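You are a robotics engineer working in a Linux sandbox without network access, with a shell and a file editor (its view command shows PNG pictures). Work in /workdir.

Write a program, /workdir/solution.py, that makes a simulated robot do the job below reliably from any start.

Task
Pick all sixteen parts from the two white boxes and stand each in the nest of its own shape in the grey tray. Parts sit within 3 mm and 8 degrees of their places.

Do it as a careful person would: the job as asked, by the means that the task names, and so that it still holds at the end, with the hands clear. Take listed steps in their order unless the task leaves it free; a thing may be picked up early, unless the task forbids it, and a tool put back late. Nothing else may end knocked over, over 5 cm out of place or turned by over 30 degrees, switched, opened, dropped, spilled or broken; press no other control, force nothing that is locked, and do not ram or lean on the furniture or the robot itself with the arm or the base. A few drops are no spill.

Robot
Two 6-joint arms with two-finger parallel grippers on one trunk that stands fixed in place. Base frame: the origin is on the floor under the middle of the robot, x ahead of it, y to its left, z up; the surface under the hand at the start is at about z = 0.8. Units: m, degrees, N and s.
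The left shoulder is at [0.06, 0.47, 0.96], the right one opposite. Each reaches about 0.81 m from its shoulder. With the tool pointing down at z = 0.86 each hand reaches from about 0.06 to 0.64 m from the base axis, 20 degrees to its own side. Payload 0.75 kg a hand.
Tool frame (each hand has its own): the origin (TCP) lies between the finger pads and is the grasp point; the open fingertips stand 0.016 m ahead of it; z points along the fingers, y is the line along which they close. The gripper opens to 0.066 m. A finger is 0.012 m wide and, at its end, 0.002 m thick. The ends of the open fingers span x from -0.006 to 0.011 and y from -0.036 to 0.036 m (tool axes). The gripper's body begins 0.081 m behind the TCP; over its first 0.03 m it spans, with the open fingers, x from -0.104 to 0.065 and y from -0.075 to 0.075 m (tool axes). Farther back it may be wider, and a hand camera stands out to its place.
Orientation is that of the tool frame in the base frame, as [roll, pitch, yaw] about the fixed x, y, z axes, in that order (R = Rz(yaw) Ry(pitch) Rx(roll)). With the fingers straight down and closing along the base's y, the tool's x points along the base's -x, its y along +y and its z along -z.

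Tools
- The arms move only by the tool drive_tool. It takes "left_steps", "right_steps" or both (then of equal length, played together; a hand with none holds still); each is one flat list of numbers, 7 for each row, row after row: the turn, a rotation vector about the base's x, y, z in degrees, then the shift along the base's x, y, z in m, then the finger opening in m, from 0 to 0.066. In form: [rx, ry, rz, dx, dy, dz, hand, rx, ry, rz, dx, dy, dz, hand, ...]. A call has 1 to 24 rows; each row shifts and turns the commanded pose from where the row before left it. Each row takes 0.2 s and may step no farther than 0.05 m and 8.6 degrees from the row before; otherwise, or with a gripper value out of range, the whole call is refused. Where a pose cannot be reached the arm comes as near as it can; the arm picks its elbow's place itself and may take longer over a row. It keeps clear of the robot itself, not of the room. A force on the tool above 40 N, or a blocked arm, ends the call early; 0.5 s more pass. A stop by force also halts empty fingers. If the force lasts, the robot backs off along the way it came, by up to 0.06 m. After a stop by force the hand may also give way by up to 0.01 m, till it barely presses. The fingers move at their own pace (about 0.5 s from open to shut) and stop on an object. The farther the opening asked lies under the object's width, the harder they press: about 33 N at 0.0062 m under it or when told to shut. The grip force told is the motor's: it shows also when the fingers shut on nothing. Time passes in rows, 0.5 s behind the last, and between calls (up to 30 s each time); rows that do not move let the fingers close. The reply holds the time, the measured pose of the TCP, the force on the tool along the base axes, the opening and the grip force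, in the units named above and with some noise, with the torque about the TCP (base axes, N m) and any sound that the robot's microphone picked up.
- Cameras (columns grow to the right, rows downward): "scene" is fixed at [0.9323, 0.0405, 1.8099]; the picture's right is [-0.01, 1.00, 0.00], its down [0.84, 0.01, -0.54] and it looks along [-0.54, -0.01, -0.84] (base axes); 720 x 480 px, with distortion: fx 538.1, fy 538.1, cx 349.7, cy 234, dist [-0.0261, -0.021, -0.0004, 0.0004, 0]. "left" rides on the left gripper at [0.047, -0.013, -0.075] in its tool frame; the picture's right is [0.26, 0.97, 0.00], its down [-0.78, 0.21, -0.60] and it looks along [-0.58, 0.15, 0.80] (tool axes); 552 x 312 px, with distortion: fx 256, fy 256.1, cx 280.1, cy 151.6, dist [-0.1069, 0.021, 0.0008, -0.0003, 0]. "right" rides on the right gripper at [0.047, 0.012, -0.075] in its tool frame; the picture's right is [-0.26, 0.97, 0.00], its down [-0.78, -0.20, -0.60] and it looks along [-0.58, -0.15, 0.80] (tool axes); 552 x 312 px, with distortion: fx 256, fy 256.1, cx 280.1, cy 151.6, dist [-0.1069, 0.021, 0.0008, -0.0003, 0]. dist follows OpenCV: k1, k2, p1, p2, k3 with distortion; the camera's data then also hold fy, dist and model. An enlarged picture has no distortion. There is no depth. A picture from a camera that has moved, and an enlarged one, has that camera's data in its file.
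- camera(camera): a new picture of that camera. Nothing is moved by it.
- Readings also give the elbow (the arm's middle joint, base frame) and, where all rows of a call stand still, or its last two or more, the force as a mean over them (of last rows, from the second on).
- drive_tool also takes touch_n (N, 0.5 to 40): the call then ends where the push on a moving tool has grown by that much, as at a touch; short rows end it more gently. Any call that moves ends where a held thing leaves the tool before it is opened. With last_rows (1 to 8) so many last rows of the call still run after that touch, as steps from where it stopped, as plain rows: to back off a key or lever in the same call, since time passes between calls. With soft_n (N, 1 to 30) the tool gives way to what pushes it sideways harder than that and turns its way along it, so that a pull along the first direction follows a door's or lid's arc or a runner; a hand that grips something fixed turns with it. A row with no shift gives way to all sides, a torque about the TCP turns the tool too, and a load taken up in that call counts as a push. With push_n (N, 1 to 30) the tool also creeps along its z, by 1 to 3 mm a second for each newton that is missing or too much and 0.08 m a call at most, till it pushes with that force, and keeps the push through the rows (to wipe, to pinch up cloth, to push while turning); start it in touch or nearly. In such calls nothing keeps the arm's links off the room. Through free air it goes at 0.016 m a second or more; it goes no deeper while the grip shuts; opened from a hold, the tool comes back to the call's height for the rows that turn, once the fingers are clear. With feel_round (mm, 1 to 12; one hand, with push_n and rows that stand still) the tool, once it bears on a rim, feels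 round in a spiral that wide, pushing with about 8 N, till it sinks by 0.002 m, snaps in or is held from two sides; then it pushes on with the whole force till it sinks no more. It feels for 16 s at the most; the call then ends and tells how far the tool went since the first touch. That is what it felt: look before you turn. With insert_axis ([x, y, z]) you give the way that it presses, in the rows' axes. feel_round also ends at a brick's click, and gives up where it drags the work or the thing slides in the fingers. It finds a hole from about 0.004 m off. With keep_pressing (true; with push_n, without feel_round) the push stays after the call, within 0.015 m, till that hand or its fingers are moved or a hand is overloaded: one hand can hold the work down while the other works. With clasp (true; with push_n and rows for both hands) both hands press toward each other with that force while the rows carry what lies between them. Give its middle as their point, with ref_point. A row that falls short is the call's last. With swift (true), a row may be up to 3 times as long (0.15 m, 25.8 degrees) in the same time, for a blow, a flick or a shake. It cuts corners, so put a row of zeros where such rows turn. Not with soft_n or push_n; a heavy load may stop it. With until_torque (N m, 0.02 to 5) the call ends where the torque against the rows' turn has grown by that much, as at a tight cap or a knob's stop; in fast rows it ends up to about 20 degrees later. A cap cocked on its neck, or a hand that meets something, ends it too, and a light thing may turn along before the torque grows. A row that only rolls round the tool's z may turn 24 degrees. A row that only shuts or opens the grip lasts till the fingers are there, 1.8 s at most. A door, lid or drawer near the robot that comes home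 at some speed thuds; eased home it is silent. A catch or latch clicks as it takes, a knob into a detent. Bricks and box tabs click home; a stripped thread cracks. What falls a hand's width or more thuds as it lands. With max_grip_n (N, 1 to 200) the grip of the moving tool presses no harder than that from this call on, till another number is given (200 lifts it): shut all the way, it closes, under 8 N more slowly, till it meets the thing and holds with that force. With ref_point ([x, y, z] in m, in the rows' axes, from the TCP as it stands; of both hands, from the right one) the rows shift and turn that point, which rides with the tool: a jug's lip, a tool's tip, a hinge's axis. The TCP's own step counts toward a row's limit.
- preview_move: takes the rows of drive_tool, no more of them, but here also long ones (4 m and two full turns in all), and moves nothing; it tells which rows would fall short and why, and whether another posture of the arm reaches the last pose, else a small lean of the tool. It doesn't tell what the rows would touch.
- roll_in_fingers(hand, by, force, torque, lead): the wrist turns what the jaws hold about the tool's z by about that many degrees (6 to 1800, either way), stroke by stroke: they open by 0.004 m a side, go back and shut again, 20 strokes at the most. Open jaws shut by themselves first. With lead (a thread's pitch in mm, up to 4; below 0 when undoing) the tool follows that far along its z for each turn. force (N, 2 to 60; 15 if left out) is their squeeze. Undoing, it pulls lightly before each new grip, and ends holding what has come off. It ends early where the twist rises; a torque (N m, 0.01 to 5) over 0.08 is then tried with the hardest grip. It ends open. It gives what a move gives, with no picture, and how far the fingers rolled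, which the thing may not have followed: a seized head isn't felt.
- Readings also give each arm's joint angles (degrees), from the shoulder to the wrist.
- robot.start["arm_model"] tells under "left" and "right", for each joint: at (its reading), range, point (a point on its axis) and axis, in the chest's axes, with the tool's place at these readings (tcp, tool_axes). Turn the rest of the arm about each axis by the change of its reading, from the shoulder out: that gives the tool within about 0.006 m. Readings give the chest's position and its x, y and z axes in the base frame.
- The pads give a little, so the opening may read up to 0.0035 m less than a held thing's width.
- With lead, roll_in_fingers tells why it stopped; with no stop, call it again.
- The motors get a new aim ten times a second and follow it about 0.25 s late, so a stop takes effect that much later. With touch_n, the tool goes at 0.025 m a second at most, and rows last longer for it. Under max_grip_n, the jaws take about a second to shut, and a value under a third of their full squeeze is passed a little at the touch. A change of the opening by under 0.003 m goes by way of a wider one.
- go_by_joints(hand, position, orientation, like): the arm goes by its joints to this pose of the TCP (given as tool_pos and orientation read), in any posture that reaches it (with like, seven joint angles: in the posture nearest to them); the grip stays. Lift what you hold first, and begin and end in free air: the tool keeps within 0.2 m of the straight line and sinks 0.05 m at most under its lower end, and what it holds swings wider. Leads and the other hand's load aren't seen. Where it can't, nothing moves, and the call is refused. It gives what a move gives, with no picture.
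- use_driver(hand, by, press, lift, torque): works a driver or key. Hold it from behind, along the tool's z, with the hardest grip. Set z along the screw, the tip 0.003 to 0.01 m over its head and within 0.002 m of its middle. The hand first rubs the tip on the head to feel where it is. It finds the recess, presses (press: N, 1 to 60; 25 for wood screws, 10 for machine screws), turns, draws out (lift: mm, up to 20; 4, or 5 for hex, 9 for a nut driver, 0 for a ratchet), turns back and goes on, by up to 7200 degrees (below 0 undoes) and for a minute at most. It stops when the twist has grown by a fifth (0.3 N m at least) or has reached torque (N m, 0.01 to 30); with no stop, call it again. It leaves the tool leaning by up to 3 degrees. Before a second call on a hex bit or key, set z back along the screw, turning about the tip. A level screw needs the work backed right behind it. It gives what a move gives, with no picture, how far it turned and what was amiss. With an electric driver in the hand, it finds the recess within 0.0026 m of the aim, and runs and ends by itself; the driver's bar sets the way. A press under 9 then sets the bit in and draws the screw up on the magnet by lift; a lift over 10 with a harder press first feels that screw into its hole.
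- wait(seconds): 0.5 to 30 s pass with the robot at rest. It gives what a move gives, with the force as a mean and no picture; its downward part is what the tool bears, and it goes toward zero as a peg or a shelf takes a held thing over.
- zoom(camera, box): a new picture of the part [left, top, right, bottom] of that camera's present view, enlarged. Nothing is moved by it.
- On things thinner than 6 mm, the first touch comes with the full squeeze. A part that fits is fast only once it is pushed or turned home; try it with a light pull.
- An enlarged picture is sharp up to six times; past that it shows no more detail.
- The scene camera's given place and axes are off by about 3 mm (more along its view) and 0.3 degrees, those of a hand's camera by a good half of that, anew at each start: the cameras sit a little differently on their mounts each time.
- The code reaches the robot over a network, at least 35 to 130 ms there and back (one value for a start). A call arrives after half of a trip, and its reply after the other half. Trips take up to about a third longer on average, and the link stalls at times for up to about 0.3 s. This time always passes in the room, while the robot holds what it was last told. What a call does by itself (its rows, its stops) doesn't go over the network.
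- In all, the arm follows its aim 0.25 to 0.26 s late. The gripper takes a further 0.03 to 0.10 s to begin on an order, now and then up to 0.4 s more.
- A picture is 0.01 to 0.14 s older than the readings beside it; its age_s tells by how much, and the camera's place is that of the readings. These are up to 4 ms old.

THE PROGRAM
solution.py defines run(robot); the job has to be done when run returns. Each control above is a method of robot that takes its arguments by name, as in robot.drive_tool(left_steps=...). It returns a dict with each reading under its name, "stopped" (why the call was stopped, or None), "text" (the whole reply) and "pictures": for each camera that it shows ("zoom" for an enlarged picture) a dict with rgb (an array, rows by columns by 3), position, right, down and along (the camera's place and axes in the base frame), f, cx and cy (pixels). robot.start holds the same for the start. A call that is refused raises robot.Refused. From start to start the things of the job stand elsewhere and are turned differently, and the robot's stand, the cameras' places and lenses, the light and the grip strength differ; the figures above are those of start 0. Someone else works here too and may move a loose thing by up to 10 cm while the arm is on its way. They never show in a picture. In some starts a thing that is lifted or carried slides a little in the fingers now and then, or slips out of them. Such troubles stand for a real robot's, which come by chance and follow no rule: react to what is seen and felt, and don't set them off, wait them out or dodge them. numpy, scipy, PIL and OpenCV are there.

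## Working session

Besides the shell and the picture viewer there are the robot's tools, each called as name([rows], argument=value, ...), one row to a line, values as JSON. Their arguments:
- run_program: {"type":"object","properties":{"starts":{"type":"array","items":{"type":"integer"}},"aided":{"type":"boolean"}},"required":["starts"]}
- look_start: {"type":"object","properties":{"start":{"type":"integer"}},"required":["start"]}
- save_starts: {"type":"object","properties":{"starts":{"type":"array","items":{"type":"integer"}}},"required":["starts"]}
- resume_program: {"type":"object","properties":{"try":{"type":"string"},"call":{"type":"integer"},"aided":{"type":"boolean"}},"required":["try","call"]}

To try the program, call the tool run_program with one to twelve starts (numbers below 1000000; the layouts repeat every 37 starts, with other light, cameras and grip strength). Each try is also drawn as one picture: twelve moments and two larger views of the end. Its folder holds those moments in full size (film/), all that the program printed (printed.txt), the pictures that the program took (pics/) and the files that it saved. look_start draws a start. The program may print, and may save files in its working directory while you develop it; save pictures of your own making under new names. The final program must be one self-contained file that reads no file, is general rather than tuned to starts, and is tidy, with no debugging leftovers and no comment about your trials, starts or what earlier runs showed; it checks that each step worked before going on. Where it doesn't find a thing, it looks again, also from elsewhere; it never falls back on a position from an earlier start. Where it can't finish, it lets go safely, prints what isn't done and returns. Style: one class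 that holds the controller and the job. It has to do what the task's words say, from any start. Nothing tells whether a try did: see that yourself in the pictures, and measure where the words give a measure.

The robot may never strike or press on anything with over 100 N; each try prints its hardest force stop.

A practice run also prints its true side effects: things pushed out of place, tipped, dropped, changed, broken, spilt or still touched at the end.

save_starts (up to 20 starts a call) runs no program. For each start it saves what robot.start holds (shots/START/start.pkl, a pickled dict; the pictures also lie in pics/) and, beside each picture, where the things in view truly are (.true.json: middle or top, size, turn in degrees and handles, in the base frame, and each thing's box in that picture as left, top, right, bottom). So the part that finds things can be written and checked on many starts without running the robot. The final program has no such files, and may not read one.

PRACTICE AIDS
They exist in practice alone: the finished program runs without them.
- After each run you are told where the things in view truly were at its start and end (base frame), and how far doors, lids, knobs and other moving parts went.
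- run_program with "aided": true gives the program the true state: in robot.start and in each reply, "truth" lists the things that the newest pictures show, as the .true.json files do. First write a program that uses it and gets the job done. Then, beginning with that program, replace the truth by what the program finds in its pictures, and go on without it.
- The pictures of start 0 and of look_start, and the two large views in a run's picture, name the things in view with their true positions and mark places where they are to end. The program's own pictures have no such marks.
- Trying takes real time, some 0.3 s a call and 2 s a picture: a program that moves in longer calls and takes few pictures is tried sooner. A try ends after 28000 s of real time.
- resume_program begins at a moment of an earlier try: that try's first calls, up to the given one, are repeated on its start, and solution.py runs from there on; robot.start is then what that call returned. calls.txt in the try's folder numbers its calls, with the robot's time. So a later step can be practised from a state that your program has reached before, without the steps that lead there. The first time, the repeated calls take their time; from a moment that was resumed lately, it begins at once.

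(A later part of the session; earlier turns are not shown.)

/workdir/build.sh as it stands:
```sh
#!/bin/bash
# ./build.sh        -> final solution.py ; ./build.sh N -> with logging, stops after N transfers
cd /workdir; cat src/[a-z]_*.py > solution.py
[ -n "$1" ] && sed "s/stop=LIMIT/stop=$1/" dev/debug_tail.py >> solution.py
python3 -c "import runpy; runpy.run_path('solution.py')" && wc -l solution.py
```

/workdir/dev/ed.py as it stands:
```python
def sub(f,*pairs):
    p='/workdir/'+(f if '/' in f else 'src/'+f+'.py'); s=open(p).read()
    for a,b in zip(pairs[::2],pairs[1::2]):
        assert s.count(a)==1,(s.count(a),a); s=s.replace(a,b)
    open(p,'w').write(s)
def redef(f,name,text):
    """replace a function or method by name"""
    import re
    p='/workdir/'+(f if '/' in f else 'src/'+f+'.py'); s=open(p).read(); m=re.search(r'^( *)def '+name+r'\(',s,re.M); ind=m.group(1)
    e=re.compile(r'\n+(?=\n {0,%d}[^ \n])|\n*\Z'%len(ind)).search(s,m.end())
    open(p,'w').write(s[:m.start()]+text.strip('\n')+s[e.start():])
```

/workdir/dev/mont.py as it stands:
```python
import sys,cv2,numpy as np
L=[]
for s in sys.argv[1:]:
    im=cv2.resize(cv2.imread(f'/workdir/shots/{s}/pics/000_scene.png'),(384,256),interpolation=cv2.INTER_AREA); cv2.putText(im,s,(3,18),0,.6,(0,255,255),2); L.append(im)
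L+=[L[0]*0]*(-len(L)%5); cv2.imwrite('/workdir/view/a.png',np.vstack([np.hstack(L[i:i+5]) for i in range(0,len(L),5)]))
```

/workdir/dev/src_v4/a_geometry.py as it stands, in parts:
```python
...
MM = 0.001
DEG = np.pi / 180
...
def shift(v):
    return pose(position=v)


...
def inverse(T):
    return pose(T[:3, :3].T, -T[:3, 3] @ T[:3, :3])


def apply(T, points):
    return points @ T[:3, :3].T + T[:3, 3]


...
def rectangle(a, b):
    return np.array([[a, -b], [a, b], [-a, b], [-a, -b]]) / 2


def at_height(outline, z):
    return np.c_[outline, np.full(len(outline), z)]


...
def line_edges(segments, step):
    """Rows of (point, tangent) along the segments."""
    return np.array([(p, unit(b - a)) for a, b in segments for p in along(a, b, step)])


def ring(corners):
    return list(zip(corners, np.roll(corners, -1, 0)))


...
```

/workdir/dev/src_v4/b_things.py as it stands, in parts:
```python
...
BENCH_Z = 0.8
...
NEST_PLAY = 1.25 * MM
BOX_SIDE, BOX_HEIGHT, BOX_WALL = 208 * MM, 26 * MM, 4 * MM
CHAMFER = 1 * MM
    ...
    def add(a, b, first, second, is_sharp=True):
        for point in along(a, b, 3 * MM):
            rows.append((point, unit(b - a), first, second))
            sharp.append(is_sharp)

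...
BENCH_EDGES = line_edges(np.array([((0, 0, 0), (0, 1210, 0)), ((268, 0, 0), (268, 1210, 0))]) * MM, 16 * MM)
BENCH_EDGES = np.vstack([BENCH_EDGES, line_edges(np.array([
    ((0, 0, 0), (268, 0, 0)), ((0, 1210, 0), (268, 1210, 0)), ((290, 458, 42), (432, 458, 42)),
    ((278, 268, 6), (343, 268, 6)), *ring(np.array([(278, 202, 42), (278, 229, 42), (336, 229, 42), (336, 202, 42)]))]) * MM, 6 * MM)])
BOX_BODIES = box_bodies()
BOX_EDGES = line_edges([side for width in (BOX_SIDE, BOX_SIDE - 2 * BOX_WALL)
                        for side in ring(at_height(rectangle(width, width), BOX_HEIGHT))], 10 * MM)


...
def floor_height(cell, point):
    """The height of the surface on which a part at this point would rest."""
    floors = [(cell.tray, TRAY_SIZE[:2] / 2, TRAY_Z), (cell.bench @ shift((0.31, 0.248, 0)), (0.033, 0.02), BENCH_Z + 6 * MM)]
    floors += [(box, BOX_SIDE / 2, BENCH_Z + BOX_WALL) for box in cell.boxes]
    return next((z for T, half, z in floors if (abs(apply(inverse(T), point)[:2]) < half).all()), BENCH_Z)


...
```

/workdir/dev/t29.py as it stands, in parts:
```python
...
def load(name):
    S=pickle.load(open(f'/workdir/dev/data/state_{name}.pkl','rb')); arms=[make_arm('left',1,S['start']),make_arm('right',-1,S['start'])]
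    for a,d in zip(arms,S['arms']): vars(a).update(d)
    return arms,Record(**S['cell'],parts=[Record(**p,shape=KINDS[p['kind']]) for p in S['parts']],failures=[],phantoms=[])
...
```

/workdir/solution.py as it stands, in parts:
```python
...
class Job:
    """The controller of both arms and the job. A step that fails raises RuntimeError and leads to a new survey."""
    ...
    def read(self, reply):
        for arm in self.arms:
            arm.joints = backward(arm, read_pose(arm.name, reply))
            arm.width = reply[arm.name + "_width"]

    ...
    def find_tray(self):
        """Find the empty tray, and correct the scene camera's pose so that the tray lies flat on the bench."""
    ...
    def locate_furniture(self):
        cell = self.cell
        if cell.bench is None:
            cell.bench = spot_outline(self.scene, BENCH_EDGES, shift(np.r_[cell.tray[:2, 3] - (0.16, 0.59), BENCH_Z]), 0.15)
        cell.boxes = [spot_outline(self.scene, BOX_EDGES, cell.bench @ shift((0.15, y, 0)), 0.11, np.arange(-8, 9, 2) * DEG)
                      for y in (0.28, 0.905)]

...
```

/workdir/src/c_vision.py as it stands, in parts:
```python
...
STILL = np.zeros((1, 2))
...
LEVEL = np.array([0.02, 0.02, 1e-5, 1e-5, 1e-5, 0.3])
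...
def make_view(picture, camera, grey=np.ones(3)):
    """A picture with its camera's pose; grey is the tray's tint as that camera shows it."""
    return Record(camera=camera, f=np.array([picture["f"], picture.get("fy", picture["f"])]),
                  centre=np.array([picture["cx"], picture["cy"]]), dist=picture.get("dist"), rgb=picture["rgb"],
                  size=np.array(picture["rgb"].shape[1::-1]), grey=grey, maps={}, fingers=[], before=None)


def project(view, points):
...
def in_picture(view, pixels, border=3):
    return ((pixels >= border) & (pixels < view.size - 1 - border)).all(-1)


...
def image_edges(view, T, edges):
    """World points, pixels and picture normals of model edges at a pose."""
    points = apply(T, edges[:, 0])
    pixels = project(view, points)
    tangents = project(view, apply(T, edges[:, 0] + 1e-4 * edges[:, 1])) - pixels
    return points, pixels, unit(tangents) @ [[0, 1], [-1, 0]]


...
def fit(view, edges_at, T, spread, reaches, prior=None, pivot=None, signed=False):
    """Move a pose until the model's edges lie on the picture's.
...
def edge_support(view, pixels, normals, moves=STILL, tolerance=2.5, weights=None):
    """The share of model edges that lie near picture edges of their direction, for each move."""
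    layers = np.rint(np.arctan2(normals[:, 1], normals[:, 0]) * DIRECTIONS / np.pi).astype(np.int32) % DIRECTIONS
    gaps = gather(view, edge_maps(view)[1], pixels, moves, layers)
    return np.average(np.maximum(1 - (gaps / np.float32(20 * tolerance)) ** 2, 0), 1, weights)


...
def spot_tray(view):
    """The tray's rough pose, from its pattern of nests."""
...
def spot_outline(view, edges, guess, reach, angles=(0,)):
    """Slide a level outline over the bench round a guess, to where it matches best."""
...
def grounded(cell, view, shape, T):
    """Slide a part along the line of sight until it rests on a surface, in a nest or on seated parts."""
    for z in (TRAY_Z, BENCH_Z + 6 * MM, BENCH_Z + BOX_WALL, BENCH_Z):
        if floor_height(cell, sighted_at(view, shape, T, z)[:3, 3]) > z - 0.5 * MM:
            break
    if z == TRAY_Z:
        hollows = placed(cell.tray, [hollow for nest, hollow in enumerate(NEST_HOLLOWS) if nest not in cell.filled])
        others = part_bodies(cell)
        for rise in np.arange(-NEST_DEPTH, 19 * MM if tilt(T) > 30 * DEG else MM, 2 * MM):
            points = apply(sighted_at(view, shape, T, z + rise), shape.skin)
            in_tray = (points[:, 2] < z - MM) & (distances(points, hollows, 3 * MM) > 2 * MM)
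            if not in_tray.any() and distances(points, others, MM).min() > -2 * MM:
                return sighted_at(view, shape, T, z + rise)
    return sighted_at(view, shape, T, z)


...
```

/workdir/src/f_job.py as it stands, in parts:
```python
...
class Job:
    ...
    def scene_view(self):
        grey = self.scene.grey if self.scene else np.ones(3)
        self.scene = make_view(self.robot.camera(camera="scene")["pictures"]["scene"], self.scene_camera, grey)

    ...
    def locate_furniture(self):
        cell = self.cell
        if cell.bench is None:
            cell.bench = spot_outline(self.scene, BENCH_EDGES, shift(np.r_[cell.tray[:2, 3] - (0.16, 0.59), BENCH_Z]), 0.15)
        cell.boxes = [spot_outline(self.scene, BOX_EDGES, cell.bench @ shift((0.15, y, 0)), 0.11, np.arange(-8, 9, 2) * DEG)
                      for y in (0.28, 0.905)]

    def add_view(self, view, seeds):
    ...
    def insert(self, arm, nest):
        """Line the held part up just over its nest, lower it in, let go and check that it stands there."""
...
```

save_starts(starts=[260,261,262,263,264,265,266,267,268,269,270,271,272,273,274,275,276,277,278,279])

```text
shots/260: start.pkl, pics/000_scene.true.json, pics/000_right.true.json, pics/000_left.true.json
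shots/261: start.pkl, pics/000_scene.true.json, pics/000_right.true.json, pics/000_left.true.json
shots/262: start.pkl, pics/000_scene.true.json, pics/000_right.true.json, pics/000_left.true.json
shots/263: start.pkl, pics/000_scene.true.json, pics/000_right.true.json, pics/000_left.true.json
shots/264: start.pkl, pics/000_scene.true.json, pics/000_right.true.json, pics/000_left.true.json
shots/265: start.pkl, pics/000_scene.true.json, pics/000_right.true.json, pics/000_left.true.json
shots/266: start.pkl, pics/000_scene.true.json, pics/000_right.true.json, pics/000_left.true.json
shots/267: start.pkl, pics/000_scene.true.json, pics/000_right.true.json, pics/000_left.true.json
shots/268: start.pkl, pics/000_scene.true.json, pics/000_right.true.json, pics/000_left.true.json
shots/269: start.pkl, pics/000_scene.true.json, pics/000_right.true.json, pics/000_left.true.json
shots/270: start.pkl, pics/000_scene.true.json, pics/000_right.true.json, pics/000_left.true.json
shots/271: start.pkl, pics/000_scene.true.json, pics/000_right.true.json, pics/000_left.true.json
shots/272: start.pkl, pics/000_scene.true.json, pics/000_right.true.json, pics/000_left.true.json
shots/273: start.pkl, pics/000_scene.true.json, pics/000_right.true.json, pics/000_left.true.json
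shots/274: start.pkl, pics/000_scene.true.json, pics/000_right.true.json, pics/000_left.true.json
shots/275: start.pkl, pics/000_scene.true.json, pics/000_right.true.json, pics/000_left.true.json
shots/276: start.pkl, pics/000_scene.true.json, pics/000_right.true.json, pics/000_left.true.json
shots/277: start.pkl, pics/000_scene.true.json, pics/000_right.true.json, pics/000_left.true.json
shots/278: start.pkl, pics/000_scene.true.json, pics/000_right.true.json, pics/000_left.true.json
shots/279: start.pkl, pics/000_scene.true.json, pics/000_right.true.json, pics/000_left.true.json
```

save_starts(starts=[280,281,282,283,284,285,286,287,288,289,290,291,292,293,294,295,296,297,298,299])

```text
shots/280: start.pkl, pics/000_scene.true.json, pics/000_right.true.json, pics/000_left.true.json
shots/281: start.pkl, pics/000_scene.true.json, pics/000_right.true.json, pics/000_left.true.json
shots/282: start.pkl, pics/000_scene.true.json, pics/000_right.true.json, pics/000_left.true.json
shots/283: start.pkl, pics/000_scene.true.json, pics/000_right.true.json, pics/000_left.true.json
shots/284: start.pkl, pics/000_scene.true.json, pics/000_right.true.json, pics/000_left.true.json
shots/285: start.pkl, pics/000_scene.true.json, pics/000_right.true.json, pics/000_left.true.json
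shots/286: start.pkl, pics/000_scene.true.json, pics/000_right.true.json, pics/000_left.true.json
shots/287: start.pkl, pics/000_scene.true.json, pics/000_right.true.json, pics/000_left.true.json
shots/288: start.pkl, pics/000_scene.true.json, pics/000_right.true.json, pics/000_left.true.json
shots/289: start.pkl, pics/000_scene.true.json, pics/000_right.true.json, pics/000_left.true.json
shots/290: start.pkl, pics/000_scene.true.json, pics/000_right.true.json, pics/000_left.true.json
shots/291: start.pkl, pics/000_scene.true.json, pics/000_right.true.json, pics/000_left.true.json
shots/292: start.pkl, pics/000_scene.true.json, pics/000_right.true.json, pics/000_left.true.json
shots/293: start.pkl, pics/000_scene.true.json, pics/000_right.true.json, pics/000_left.true.json
shots/294: start.pkl, pics/000_scene.true.json, pics/000_right.true.json, pics/000_left.true.json
shots/295: start.pkl, pics/000_scene.true.json, pics/000_right.true.json, pics/000_left.true.json
shots/296: start.pkl, pics/000_scene.true.json, pics/000_right.true.json, pics/000_left.true.json
shots/297: start.pkl, pics/000_scene.true.json, pics/000_right.true.json, pics/000_left.true.json
shots/298: start.pkl, pics/000_scene.true.json, pics/000_right.true.json, pics/000_left.true.json
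shots/299: start.pkl, pics/000_scene.true.json, pics/000_right.true.json, pics/000_left.true.json
```

```bash
cd /workdir && head -c 500 shots/200/pics/000_scene.true.json; echo; python - <<'E'
import pickle,numpy as np,json,os
import matplotlib
E
python - <<'E'
import pickle,numpy as np,json,os,cv2
np.set_printoptions(precision=2,suppress=True)
im=np.full((700,900,3),255,np.uint8)
for s in sorted(map(int,os.listdir('/workdir/shots'))):
    a=json.load(open(f'/workdir/shots/{s}/pics/000_scene.json')); t=json.load(open(f'/workdir/shots/{s}/pics/000_scene.true.json'))
    t=t if isinstance(t,list) else t.get('things',t)
    tr=[x for x in t if 'tray' in str(x)][0]; m=tr.get('middle') or tr.get('centre')
    p=np.array(a['position'])-m
    cv2.putText(im,str(s),(int(450+p[1]*400),int(330+p[0]*330)),0,.35,(0,0,int(np.clip((p[2]-.6)*400,0,255))),1,cv2.LINE_AA)
cv2.rectangle(im,(450-69,330-29),(450+69,330+29),(255,0,0)); cv2.imwrite('/workdir/view/a.png',im)
E
```

```text
{"time_s": 0.0, "things": [{"name": "grey nest tray", "centre": [0.375, 0.0, 0.811], "size": [0.344, 0.176, 0.022], "yaw": -91.0, "tilt": 0, "foot_top_z": [0.8, 0.822], "box": [296, 152, 456, 282]}, {"name": "hex spacer", "centre": [0.571, -0.192, 0.818], "size": [0.026, 0.023, 0.036], "yaw": -154.0, "tilt": 0, "foot_top_z": [0.8, 0.836], "box": [351, 121, 362, 140]}, {"name": "hex spacer", "centre": [0.399, 0.355, 0.822], "size": [0.026, 0.023, 0.036], "yaw": 59.0, "tilt": 0, "foot_top_z": [0.8Traceback (most recent call last):
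  File "<stdin>", line 2, in <module>
ModuleNotFoundError: No module named 'matplotlib'
```

View /workdir/view/a.png

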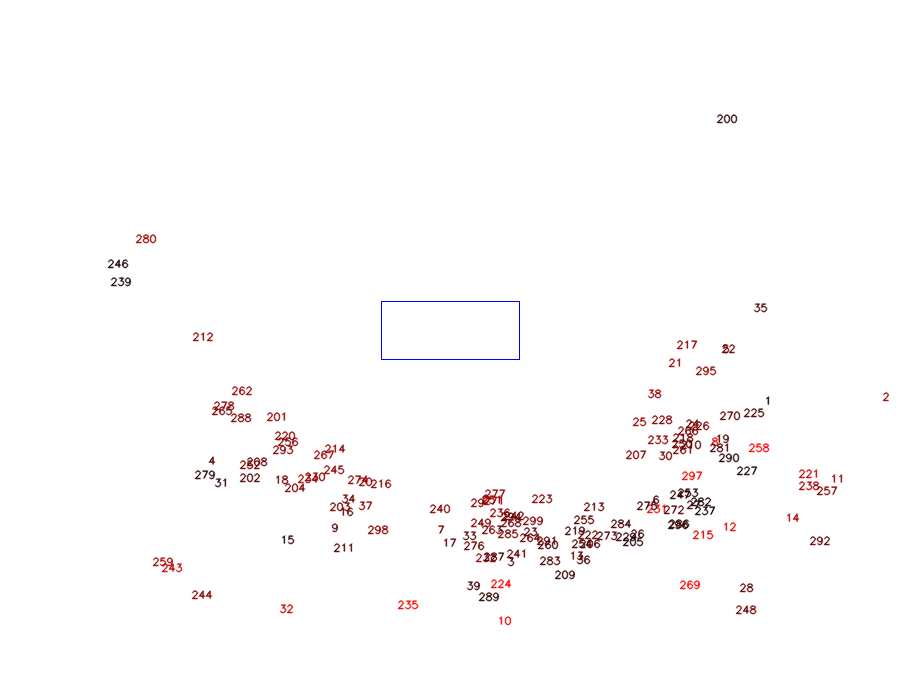

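```bash
cd /workdir && python dev/mont.py 280 246 239 259 243 244 235 224 269 248 292 257 238 221 258 289 279 227 225 297
```

```text
(no output)
```

View /workdir/view/a.png

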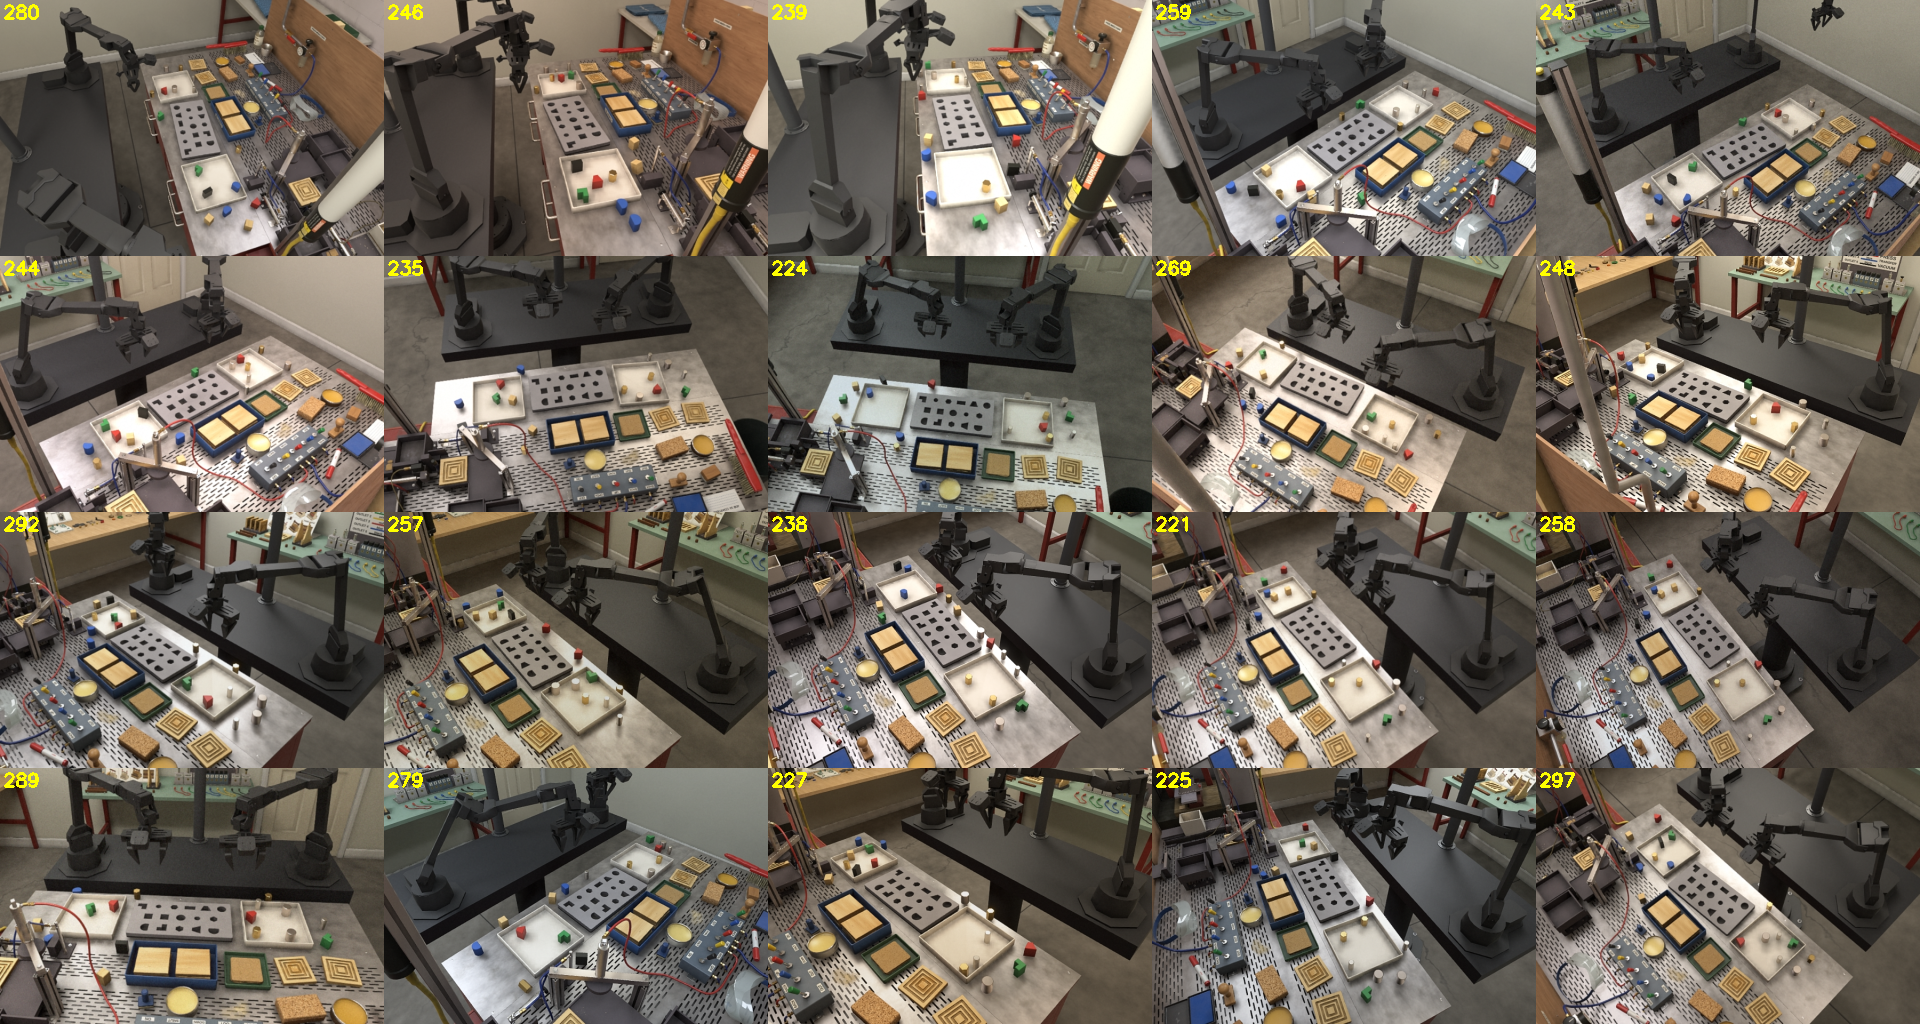

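```bash
cd /workdir && ./build.sh >/dev/null && cat > dev/t40.py <<'E'
"""tray, bench and boxes from start pictures; outliers within a layout"""
import sys,pickle,json,os,cv2,numpy as np
cv2.setNumThreads(1); exec(compile(open('/workdir/solution.py').read().split('# ======== development')[0],'solution.py','exec'))
np.set_printoptions(precision=0,suppress=True,linewidth=200)
def job(s,paint=None):
    st=pickle.load(open(f'/workdir/shots/{s}/start.pkl','rb')); pic=st['pictures']['scene']
    if paint: paint(pic)
    class R:
        start=st; Refused=KeyError
        def camera(s,camera): return st
        def zoom(s,camera,box):
            k=min(720/(box[2]-box[0]),482/(box[3]-box[1])); c=np.array([box[0]+box[2],box[1]+box[3]])/2
            K=np.array([[pic['f'],0,pic['cx']],[0,pic['fy'],pic['cy']],[0,0,1]]); N=np.array([[k*pic['f'],0,360+k*(pic['cx']-c[0])],[0,k*pic['f'],241+k*(pic['cy']-c[1])],[0,0,1]])
            m=cv2.initUndistortRectifyMap(K,np.array(pic['dist']),None,N,(720,482),cv2.CV_32FC1)
            return {'pictures':{'zoom':{**{a:pic[a] for a in ('position','right','down','along')},'f':N[0,0],'cx':N[0,2],'cy':N[1,2],'rgb':cv2.remap(pic['rgb'],*m,cv2.INTER_CUBIC)}}}
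    return Job(R())
if __name__=='__main__':
  S=sorted(map(int,os.listdir('/workdir/shots')))
  for lay in range(int(sys.argv[1]),37,2):
    rows={}
    for s in [s for s in S if s%37==lay]:
        j=job(s); t=json.load(open(f'/workdir/shots/{s}/pics/000_scene.true.json'))['things'][0]
        try: j.find_tray()
        except RuntimeError: print(s,'no tray'); continue
        j.locate_furniture(); c=j.cell; e=c.tray[:2,3]-t['centre'][:2]
        if abs(e).max()>.02: print(s,'tray off',e*1000)
        rows[s]=np.r_[c.bench[:2,3]-e,c.boxes[0][:2,3]-e,c.boxes[1][:2,3]-e]*1000
    m=np.median(list(rows.values()),0)
    for s,r in rows.items():
        if abs(r-m).max()>6: print(s,'layout',lay,r-m,flush=True)
E
export OMP_NUM_THREADS=1; python dev/t40.py 0 > /tmp/m1 2>&1 & python dev/t40.py 1 > /tmp/m2 2>&1; wait; cat /tmp/m1 /tmp/m2
```

```text
numpy/_core/fromnumeric.py:3860: RuntimeWarning: Mean of empty slice.
  return _methods._mean(a, axis=axis, dtype=dtype,
numpy/_core/_methods.py:144: RuntimeWarning: invalid value encountered in scalar divide
  ret = ret.dtype.type(ret / rcount)
0 no tray
222 no tray
39 no tray
224 no tray
10 no tray
232 no tray
269 no tray
244 no tray
246 no tray
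283 no tray
26 no tray
287 layout 28 [ 1.  1.  1. 17. -0.  1.]
289 no tray
217 no tray
36 no tray
221 no tray
262 layout 3 [  3.  -0.   6.  -1.   3. -17.]
227 layout 5 [-3.  0. -2. -1.  2.  7.]
229 no tray
266 no tray
235 no tray
200 layout 15 [ 0. -1. -7. -0.  0. -0.]
239 no tray
19 no tray
23 no tray
208 layout 23 [  6.  -1.   3.  -5.  -1. -19.]
249 no tray
292 no tray
35 no tray
```

```bash
cd /workdir && python - <<'E'
import sys; sys.path.insert(0,'dev')
from ed import *
sub('dev/t40.py','''        try: j.find_tray()
        except RuntimeError: print(s,'no tray'); continue
''','''        j.scene_view(); g=spot_tray(j.scene); j.cell.tray=g
        yaw=(np.arctan2(g[1,0],g[0,0])/DEG-90-t['yaw']+180)%360-180
        if abs(yaw)>4: print(s,'yaw',yaw)
''','>6:','>9:')
E
export OMP_NUM_THREADS=1; python dev/t40.py 0 > /tmp/m1 2>&1 & python dev/t40.py 1 > /tmp/m2 2>&1; wait; cat /tmp/m1 /tmp/m2
```

```text
238 layout 16 [-1. -9.  1. -3.  0.  7.]
246 layout 24 [-2.  8. -3. -1.  7.  9.]
287 layout 28 [ 1.  1.  0. 19. -2. -0.]
262 layout 3 [  3.  -0.   7.  -2.   1. -17.]
274 layout 15 [ 2. -4. 15.  0.  1. -0.]
239 layout 17 [  0.   2.   1. -13.  -0.  -3.]
243 layout 21 [  3.  -5.   0.   2.   0. -12.]
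208 layout 23 [  5.  -6.   5.  -4.  -1. -19.]
212 layout 27 [ 1. 15.  2. -6.  3.  0.]
290 layout 31 [  2. -12.   1.  -4.  -1.   1.]
```

```bash
cd /workdir && python - <<'E'
import sys; sys.path.insert(0,'dev')
from ed import *
sub('b_things','''BOX_EDGES = line_edges([side for width in (BOX_SIDE, BOX_SIDE - 2 * BOX_WALL)
                        for side in ring(at_height(rectangle(width, width), BOX_HEIGHT))], 10 * MM)
''','''

def box_edges(eye):
    """A box's rim and the feet of those faces of its walls that look toward a point in its frame."""
    outer, inner = (ring(at_height(rectangle(side, side), 0)) for side in (BOX_SIDE, BOX_SIDE - 2 * BOX_WALL))
    feet = [out if (eye - out[0]) @ (out[0] + out[1]) > 0 else within + Z * BOX_WALL for out, within in zip(outer, inner)]
    return line_edges(np.vstack([np.add(outer + inner, Z * BOX_HEIGHT), feet, feet]), 10 * MM)
''')
sub('f_job','''        cell.boxes = [spot_outline(self.scene, BOX_EDGES, cell.bench @ shift((0.15, y, 0)), 0.11, np.arange(-8, 9, 2) * DEG)
                      for y in (0.28, 0.905)]
''','''        cell.boxes = []
        for guess in (cell.bench @ shift((0.15, y, 0)) for y in (0.28, 0.905)):
            edges = box_edges((inverse(guess) @ self.scene_camera)[:3, 3])
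            cell.boxes.append(spot_outline(self.scene, edges, guess, 0.11, np.arange(-8, 9, 2) * DEG))
''')
E
./build.sh; export OMP_NUM_THREADS=1; python dev/t40.py 0 > /tmp/m1 2>&1 & python dev/t40.py 1 > /tmp/m2 2>&1; wait; cat /tmp/m1 /tmp/m2
cat > dev/t41.py <<'E'
import sys; sys.path.insert(0,'/workdir/dev')
from t40 import *
L=[]
for s in sys.argv[1:]:
    j=job(s); j.scene_view(); c=j.cell; c.tray=spot_tray(j.scene); j.locate_furniture(); im=j.scene.rgb[:,:,::-1].copy()
    for T,e in [(c.bench,BENCH_EDGES)]+[(b,box_edges((inverse(b)@j.scene_camera)[:3,3])) for b in c.boxes]:
        for p in project(j.scene,apply(T,e[:,0])): cv2.circle(im,tuple(int(x*16) for x in p),10,(255,0,255),-1,cv2.LINE_AA,4)
    L.append(im)
cv2.imwrite('/workdir/view/a.png',np.hstack(L))
E
python dev/t41.py 212 290
```

```text
1776 solution.py
259 layout 0 [  0.   2.   0.   0.  -2. -18.]
2 layout 2 [-1.  0. -1. -3. -1. 11.]
298 layout 2 [  1.   0.   0.   2.   3. -10.]
201 layout 16 [  1.   0.  -0.   1.   0. -11.]
238 layout 16 [-1. -9.  1. -4.  0.  5.]
277 layout 18 [-1.  1. -2.  0. 13. -1.]
279 layout 20 [ 1. -0.  0. -1.  1. 10.]
244 layout 22 [ -1.  -2. -23.   4.  -0.   2.]
283 layout 24 [ 1. -2.  1.  0. 15. -5.]
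211 layout 26 [  2.  -3. -23.   1.   1.   0.]
248 layout 26 [ 5. -0.  1.  1. 12. -1.]
28 layout 28 [-1.  0.  1. -1. 12. -3.]
252 layout 30 [ 1.  1.  0.  1. -9.  5.]
243 layout 21 [  3.  -5.   0.   3.  -0. -19.]
208 layout 23 [  5.  -6.   2.  -5. -12.   5.]
212 layout 27 [ 1. 15.  2. -0.  3. 10.]
31 layout 31 [ -1.   1.  -1.   2.   0. -14.]
290 layout 31 [  2. -12.   1.  -8.  -0.   6.]
```

View /workdir/view/a.png

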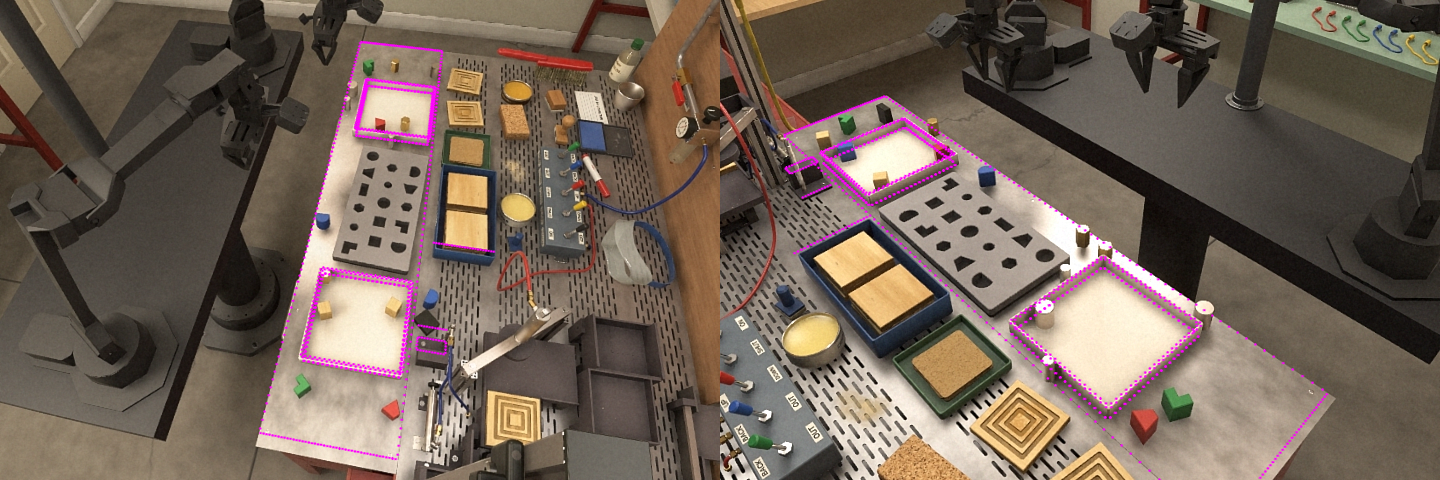

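```bash
cd /workdir && cat > dev/t42.py <<'E'
"""boxes and bench refined in logged zooms, against the layout's median from the start pictures"""
import sys,glob; sys.path.insert(0,'/workdir/dev')
import t40
from t40 import *
RIM=line_edges([side for w in (BOX_SIDE, BOX_SIDE - 2 * BOX_WALL) for side in ring(at_height(rectangle(w, w), BOX_HEIGHT))], 10 * MM)
full=t40.box_edges; t40.box_edges=lambda eye:RIM; t40.find_parts=lambda *a:[]
def truth(s): return np.array(json.load(open(f'/workdir/shots/{s%37}/pics/000_scene.true.json'))['things'][0]['centre'][:2])
if not os.path.exists('/tmp/ref.pkl'):
    ref={}
    for s in sorted(map(int,os.listdir('/workdir/shots'))):
        j=job(s); j.scene_view(); c=j.cell; c.tray=spot_tray(j.scene); j.locate_furniture(); e=c.tray[:2,3]-truth(s)
        ref.setdefault(s%37,[]).append(np.r_[apply(c.bench,np.array([.3,.23,0]))[:2]-e,c.boxes[0][:2,3]-e,c.boxes[1][:2,3]-e]*1000)
    pickle.dump({k:np.median(v,0) for k,v in ref.items()},open('/tmp/ref.pkl','wb'))
ref=pickle.load(open('/tmp/ref.pkl','rb')); done=set()
def logged(d):
    st,calls,*_=pickle.load(open(d+'/out.pkl','rb'))
    files=iter(sorted([f for f in glob.glob(d+'/pics/*.png') if not os.path.basename(f).startswith('000')],key=lambda f:int(os.path.basename(f).split('_')[0])))
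    P=[(c,{**p,'rgb':cv2.imread(next(files))[:,:,::-1].copy()}) for n,k,r in calls[:19] for c,p in r['pictures'].items()]
    assert [c for c,p in P[:14]]==['scene']+['zoom']*13 or len(P)>11 and P[11][0]=='zoom'
    it=iter(P)
    class R:
        start=st; Refused=KeyError
        def camera(s,**k): return {'pictures':dict([next(it)])}
        zoom=camera
    j=Job(R()); j.first=j.find_tray(); j.zooms=[make_view(p,j.scene_camera) for c,p in it if c=='zoom']; return j
def runs():
  for d in sorted(glob.glob('/workdir/runs/*'))[::-1]:
    s=int(d.split('start')[1])
    if s in done: continue
    try: j=logged(d)
    except Exception as e: continue
    done.add(s); yield s,j
if __name__=='__main__':
  A=[]
  for s,j in runs():
    c=j.cell; j.locate_furniture(); e=c.tray[:2,3]-truth(s); r=ref[s%37]
    best=lambda p:min(j.zooms,key=lambda v:np.linalg.norm(project(v,p)-v.size/2))
    out=[]
    for i,b in enumerate(c.boxes):
        v=best(b[:3,3]); E=full((inverse(b)@j.scene_camera)[:3,3])
        out+=[1000*(T[:2,3]-e)-r[2+2*i:4+2*i] for T in (b,*(spot_outline(v,ed,b,0.03,np.arange(-3,4,1)*DEG) for ed in (RIM,E[:len(RIM)*3//2])))]
    p=np.array([.3,.23,0]); v=best(apply(c.bench,np.array([.35,.3,0]))); E=BENCH_EDGES[in_picture(v,project(v,apply(c.bench,BENCH_EDGES[:,0])),20)]
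    out+=[1000*(apply(T,p)[:2]-e)-r[:2] for T in (c.bench,spot_outline(v,E,c.bench,0.025))]
    out=np.array(out); A.append(np.linalg.norm(out,axis=1))
    if A[-1].max()>7: print(s,*out,flush=True)
  np.set_printoptions(precision=1); print(len(A),np.median(A,0),np.mean(A,0))
E
OMP_NUM_THREADS=1 timeout 570 python dev/t42.py
```

```text
141 [ 1. -1.] [24. 16.] [-2. -4.] [-5.  2.] [-8.  3.] [-8.  3.] [-0.  2.] [2. 1.]
133 [-3. -0.] [-7. -3.] [-6. -3.] [-4. -4.] [-3. -4.] [-6. -4.] [ 0. -1.] [ 1. -1.]
126 [-0. -1.] [ 0. -2.] [-3.  2.] [-0. -9.] [ 15. -24.] [-5.  3.] [-10.  -2.] [1. 3.]
34 [-0. -0.] [1. 0.] [14.  0.] [-2.  5.] [-0.  4.] [-1.  4.] [ 1. -0.] [1. 3.]
95 [2. 2.] [ 1. -1.] [ 1. -1.] [-1.  1.] [17. 20.] [-0. -0.] [1. 1.] [2. 2.]
76 [ 0. -2.] [13. 17.] [-4. -3.] [-1. -1.] [-1.  0.] [-1. -0.] [ 1. -2.] [ 2. -2.]
61 [0. 0.] [-0.  0.] [-1. -1.] [-2. -4.] [13.  8.] [13. -4.] [ 1. -4.] [ 1. -4.]
53 [-1. -1.] [-5. -0.] [-1. -1.] [-1.  2.] [13. -1.] [ 1. -0.] [ 1. -2.] [-1. -1.]
30 [-1. -1.] [10. 21.] [-4. -2.] [-1.  1.] [-0.  2.] [-1. -2.] [-0. -1.] [-2.  0.]
5 [ 1. -1.] [ 1. -5.] [ 1. -4.] [2. 0.] [-0. 13.] [0. 1.] [ 1. -4.] [-1. -0.]
12 [-0. -1.] [-2. -4.] [-4. -3.] [ 0. -0.] [-1. -2.] [14. -2.] [-1. -5.] [-1. -4.]
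7 [-1. -1.] [-0. -0.] [-4. -1.] [-1. -1.] [ 17. -12.] [-4.  3.] [-1.  0.] [-1. -0.]
0 [0. 0.] [-1. 12.] [-1.  0.] [-3.  1.] [11.  0.] [-3.  4.] [1. 2.] [1. 3.]
41 [1.9 4.2 4.5 2.4 4.7 4.9 2.4 2.6] [2.  5.1 4.3 2.8 6.6 4.6 2.5 2.6]
```

```bash
cd /workdir && cat > dev/t43.py <<'E'
import sys; sys.path.insert(0,'/workdir/dev')
from t42 import *
def edges(eye,side,wall,h,fl):
    outer, inner = (ring(at_height(rectangle(w, w), 0)) for w in (side, side - 2 * wall))
    feet = [out if (eye - out[0]) @ (out[0] + out[1]) > 0 else within + Z * fl for out, within in zip(outer, inner)]
    return line_edges(np.vstack([np.add(outer + inner, Z * h), feet]), 10 * MM)
V=[]
for s,j in runs():
    if len(V)>=24: break
    c=j.cell; j.locate_furniture()
    V+=[(min(j.zooms,key=lambda v:np.linalg.norm(project(v,b[:3,3])-v.size/2)),b) for b in c.boxes]
def score(p,show=False):
    r=[];L=[]
    for v,b in V:
        E=edges((inverse(b)@v.camera)[:3,3],*np.array(p)*MM); T=fit(v,lambda _:E,b,LEVEL,(6,4,3,2,2)); r.append(edge_support(v,*image_edges(v,T,E)[1:],STILL,2.0)[0])
        if show and len(L)<2 and len(r) in (3,10):
            im=v.rgb[:,:,::-1].copy(); L.append(im)
            for q in project(v,apply(T,E[:,0])): cv2.circle(im,tuple(int(x*16) for x in q),12,(255,0,255),-1,cv2.LINE_AA,4)
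    if show: cv2.imwrite('/workdir/view/a.png',np.hstack(L))
    return np.mean(r)
p=[208,4,26,4]; best=score(p); print(best)
for rnd in range(3):
    for i in range(4):
        for d in (-4,-3,-2,-1,1,2,3,4):
            q=list(p); q[i]+=d
            if min(q)>0 and (x:=score(q))>best: best,p=x,q
    print(p,best)
score(p,True)
E
OMP_NUM_THREADS=1 timeout 570 python dev/t43.py
```

```text
0.58566076
[209, 3, 27, 7] 0.73707676
[210, 3, 26, 2] 0.7505865
[210, 3, 26, 2] 0.7505865
```

View /workdir/view/a.png

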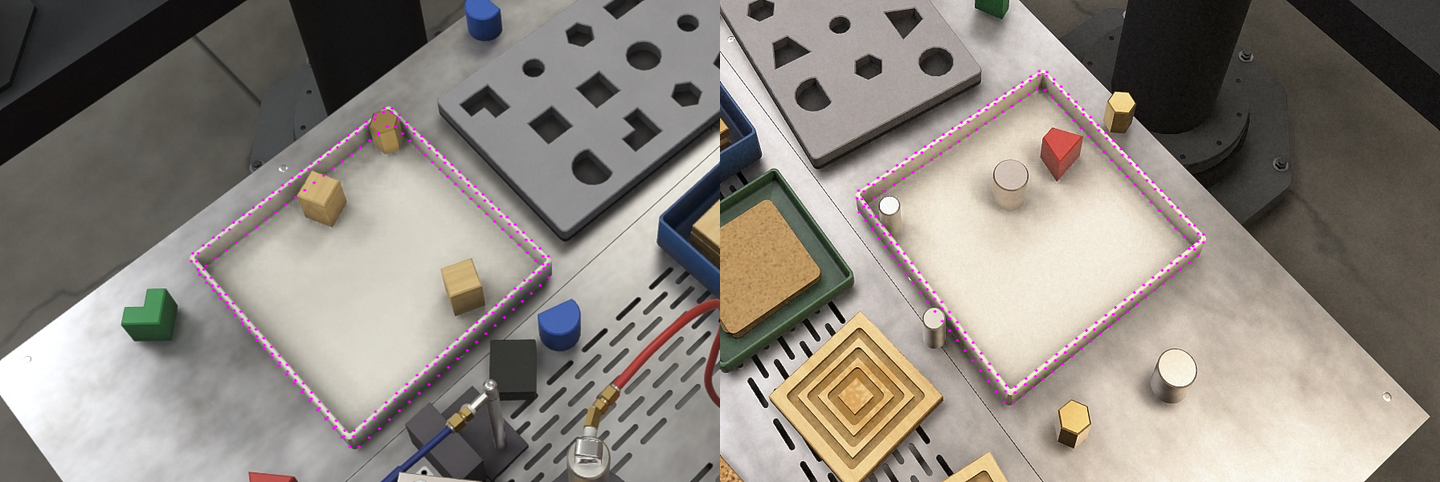

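```bash
cd /workdir && python - <<'E'
import sys; sys.path.insert(0,'dev')
from ed import *
sub('b_things','BOX_SIDE, BOX_HEIGHT, BOX_WALL = 208 * MM, 26 * MM, 4 * MM','BOX_SIDE, BOX_HEIGHT, BOX_WALL, BOX_FLOOR = np.array([210, 26, 3, 4]) * MM',
'BENCH_Z + BOX_WALL) for box','BENCH_Z + BOX_FLOOR) for box', 'feet, feet]','feet]')
sub('c_vision','BENCH_Z + BOX_WALL, BENCH_Z','BENCH_Z + BOX_FLOOR, BENCH_Z')
E
./build.sh; rm /tmp/ref.pkl; OMP_NUM_THREADS=1 timeout 570 python dev/t42.py
```

```text
1776 solution.py
141 [-0. -2.] [-2. -3.] [-2. -3.] [-5.  4.] [-8.  2.] [-7.  3.] [-0.  2.] [2. 1.]
138 [-0.  1.] [-3.  1.] [-3.  1.] [ 1. -8.] [-1. -0.] [-1. -0.] [-1. -3.] [-0.  4.]
126 [2. 2.] [-1.  1.] [-1.  1.] [ -1. -13.] [-3.  3.] [-3.  3.] [-10.  -2.] [1. 3.]
58 [ 2. -2.] [-1.  1.] [-1.  1.] [ 1. -8.] [-0.  2.] [-0.  2.] [1. 1.] [0. 5.]
39 [-1. -2.] [-3. -2.] [-3. -2.] [12.  1.] [-4. -0.] [-4. -0.] [ 0. -1.] [ 2. -3.]
41 [2.2 3.3 3.2 2.6 2.4 2.4 2.4 2.6] [2.5 3.3 3.3 3.4 2.9 2.9 2.5 2.6]
```

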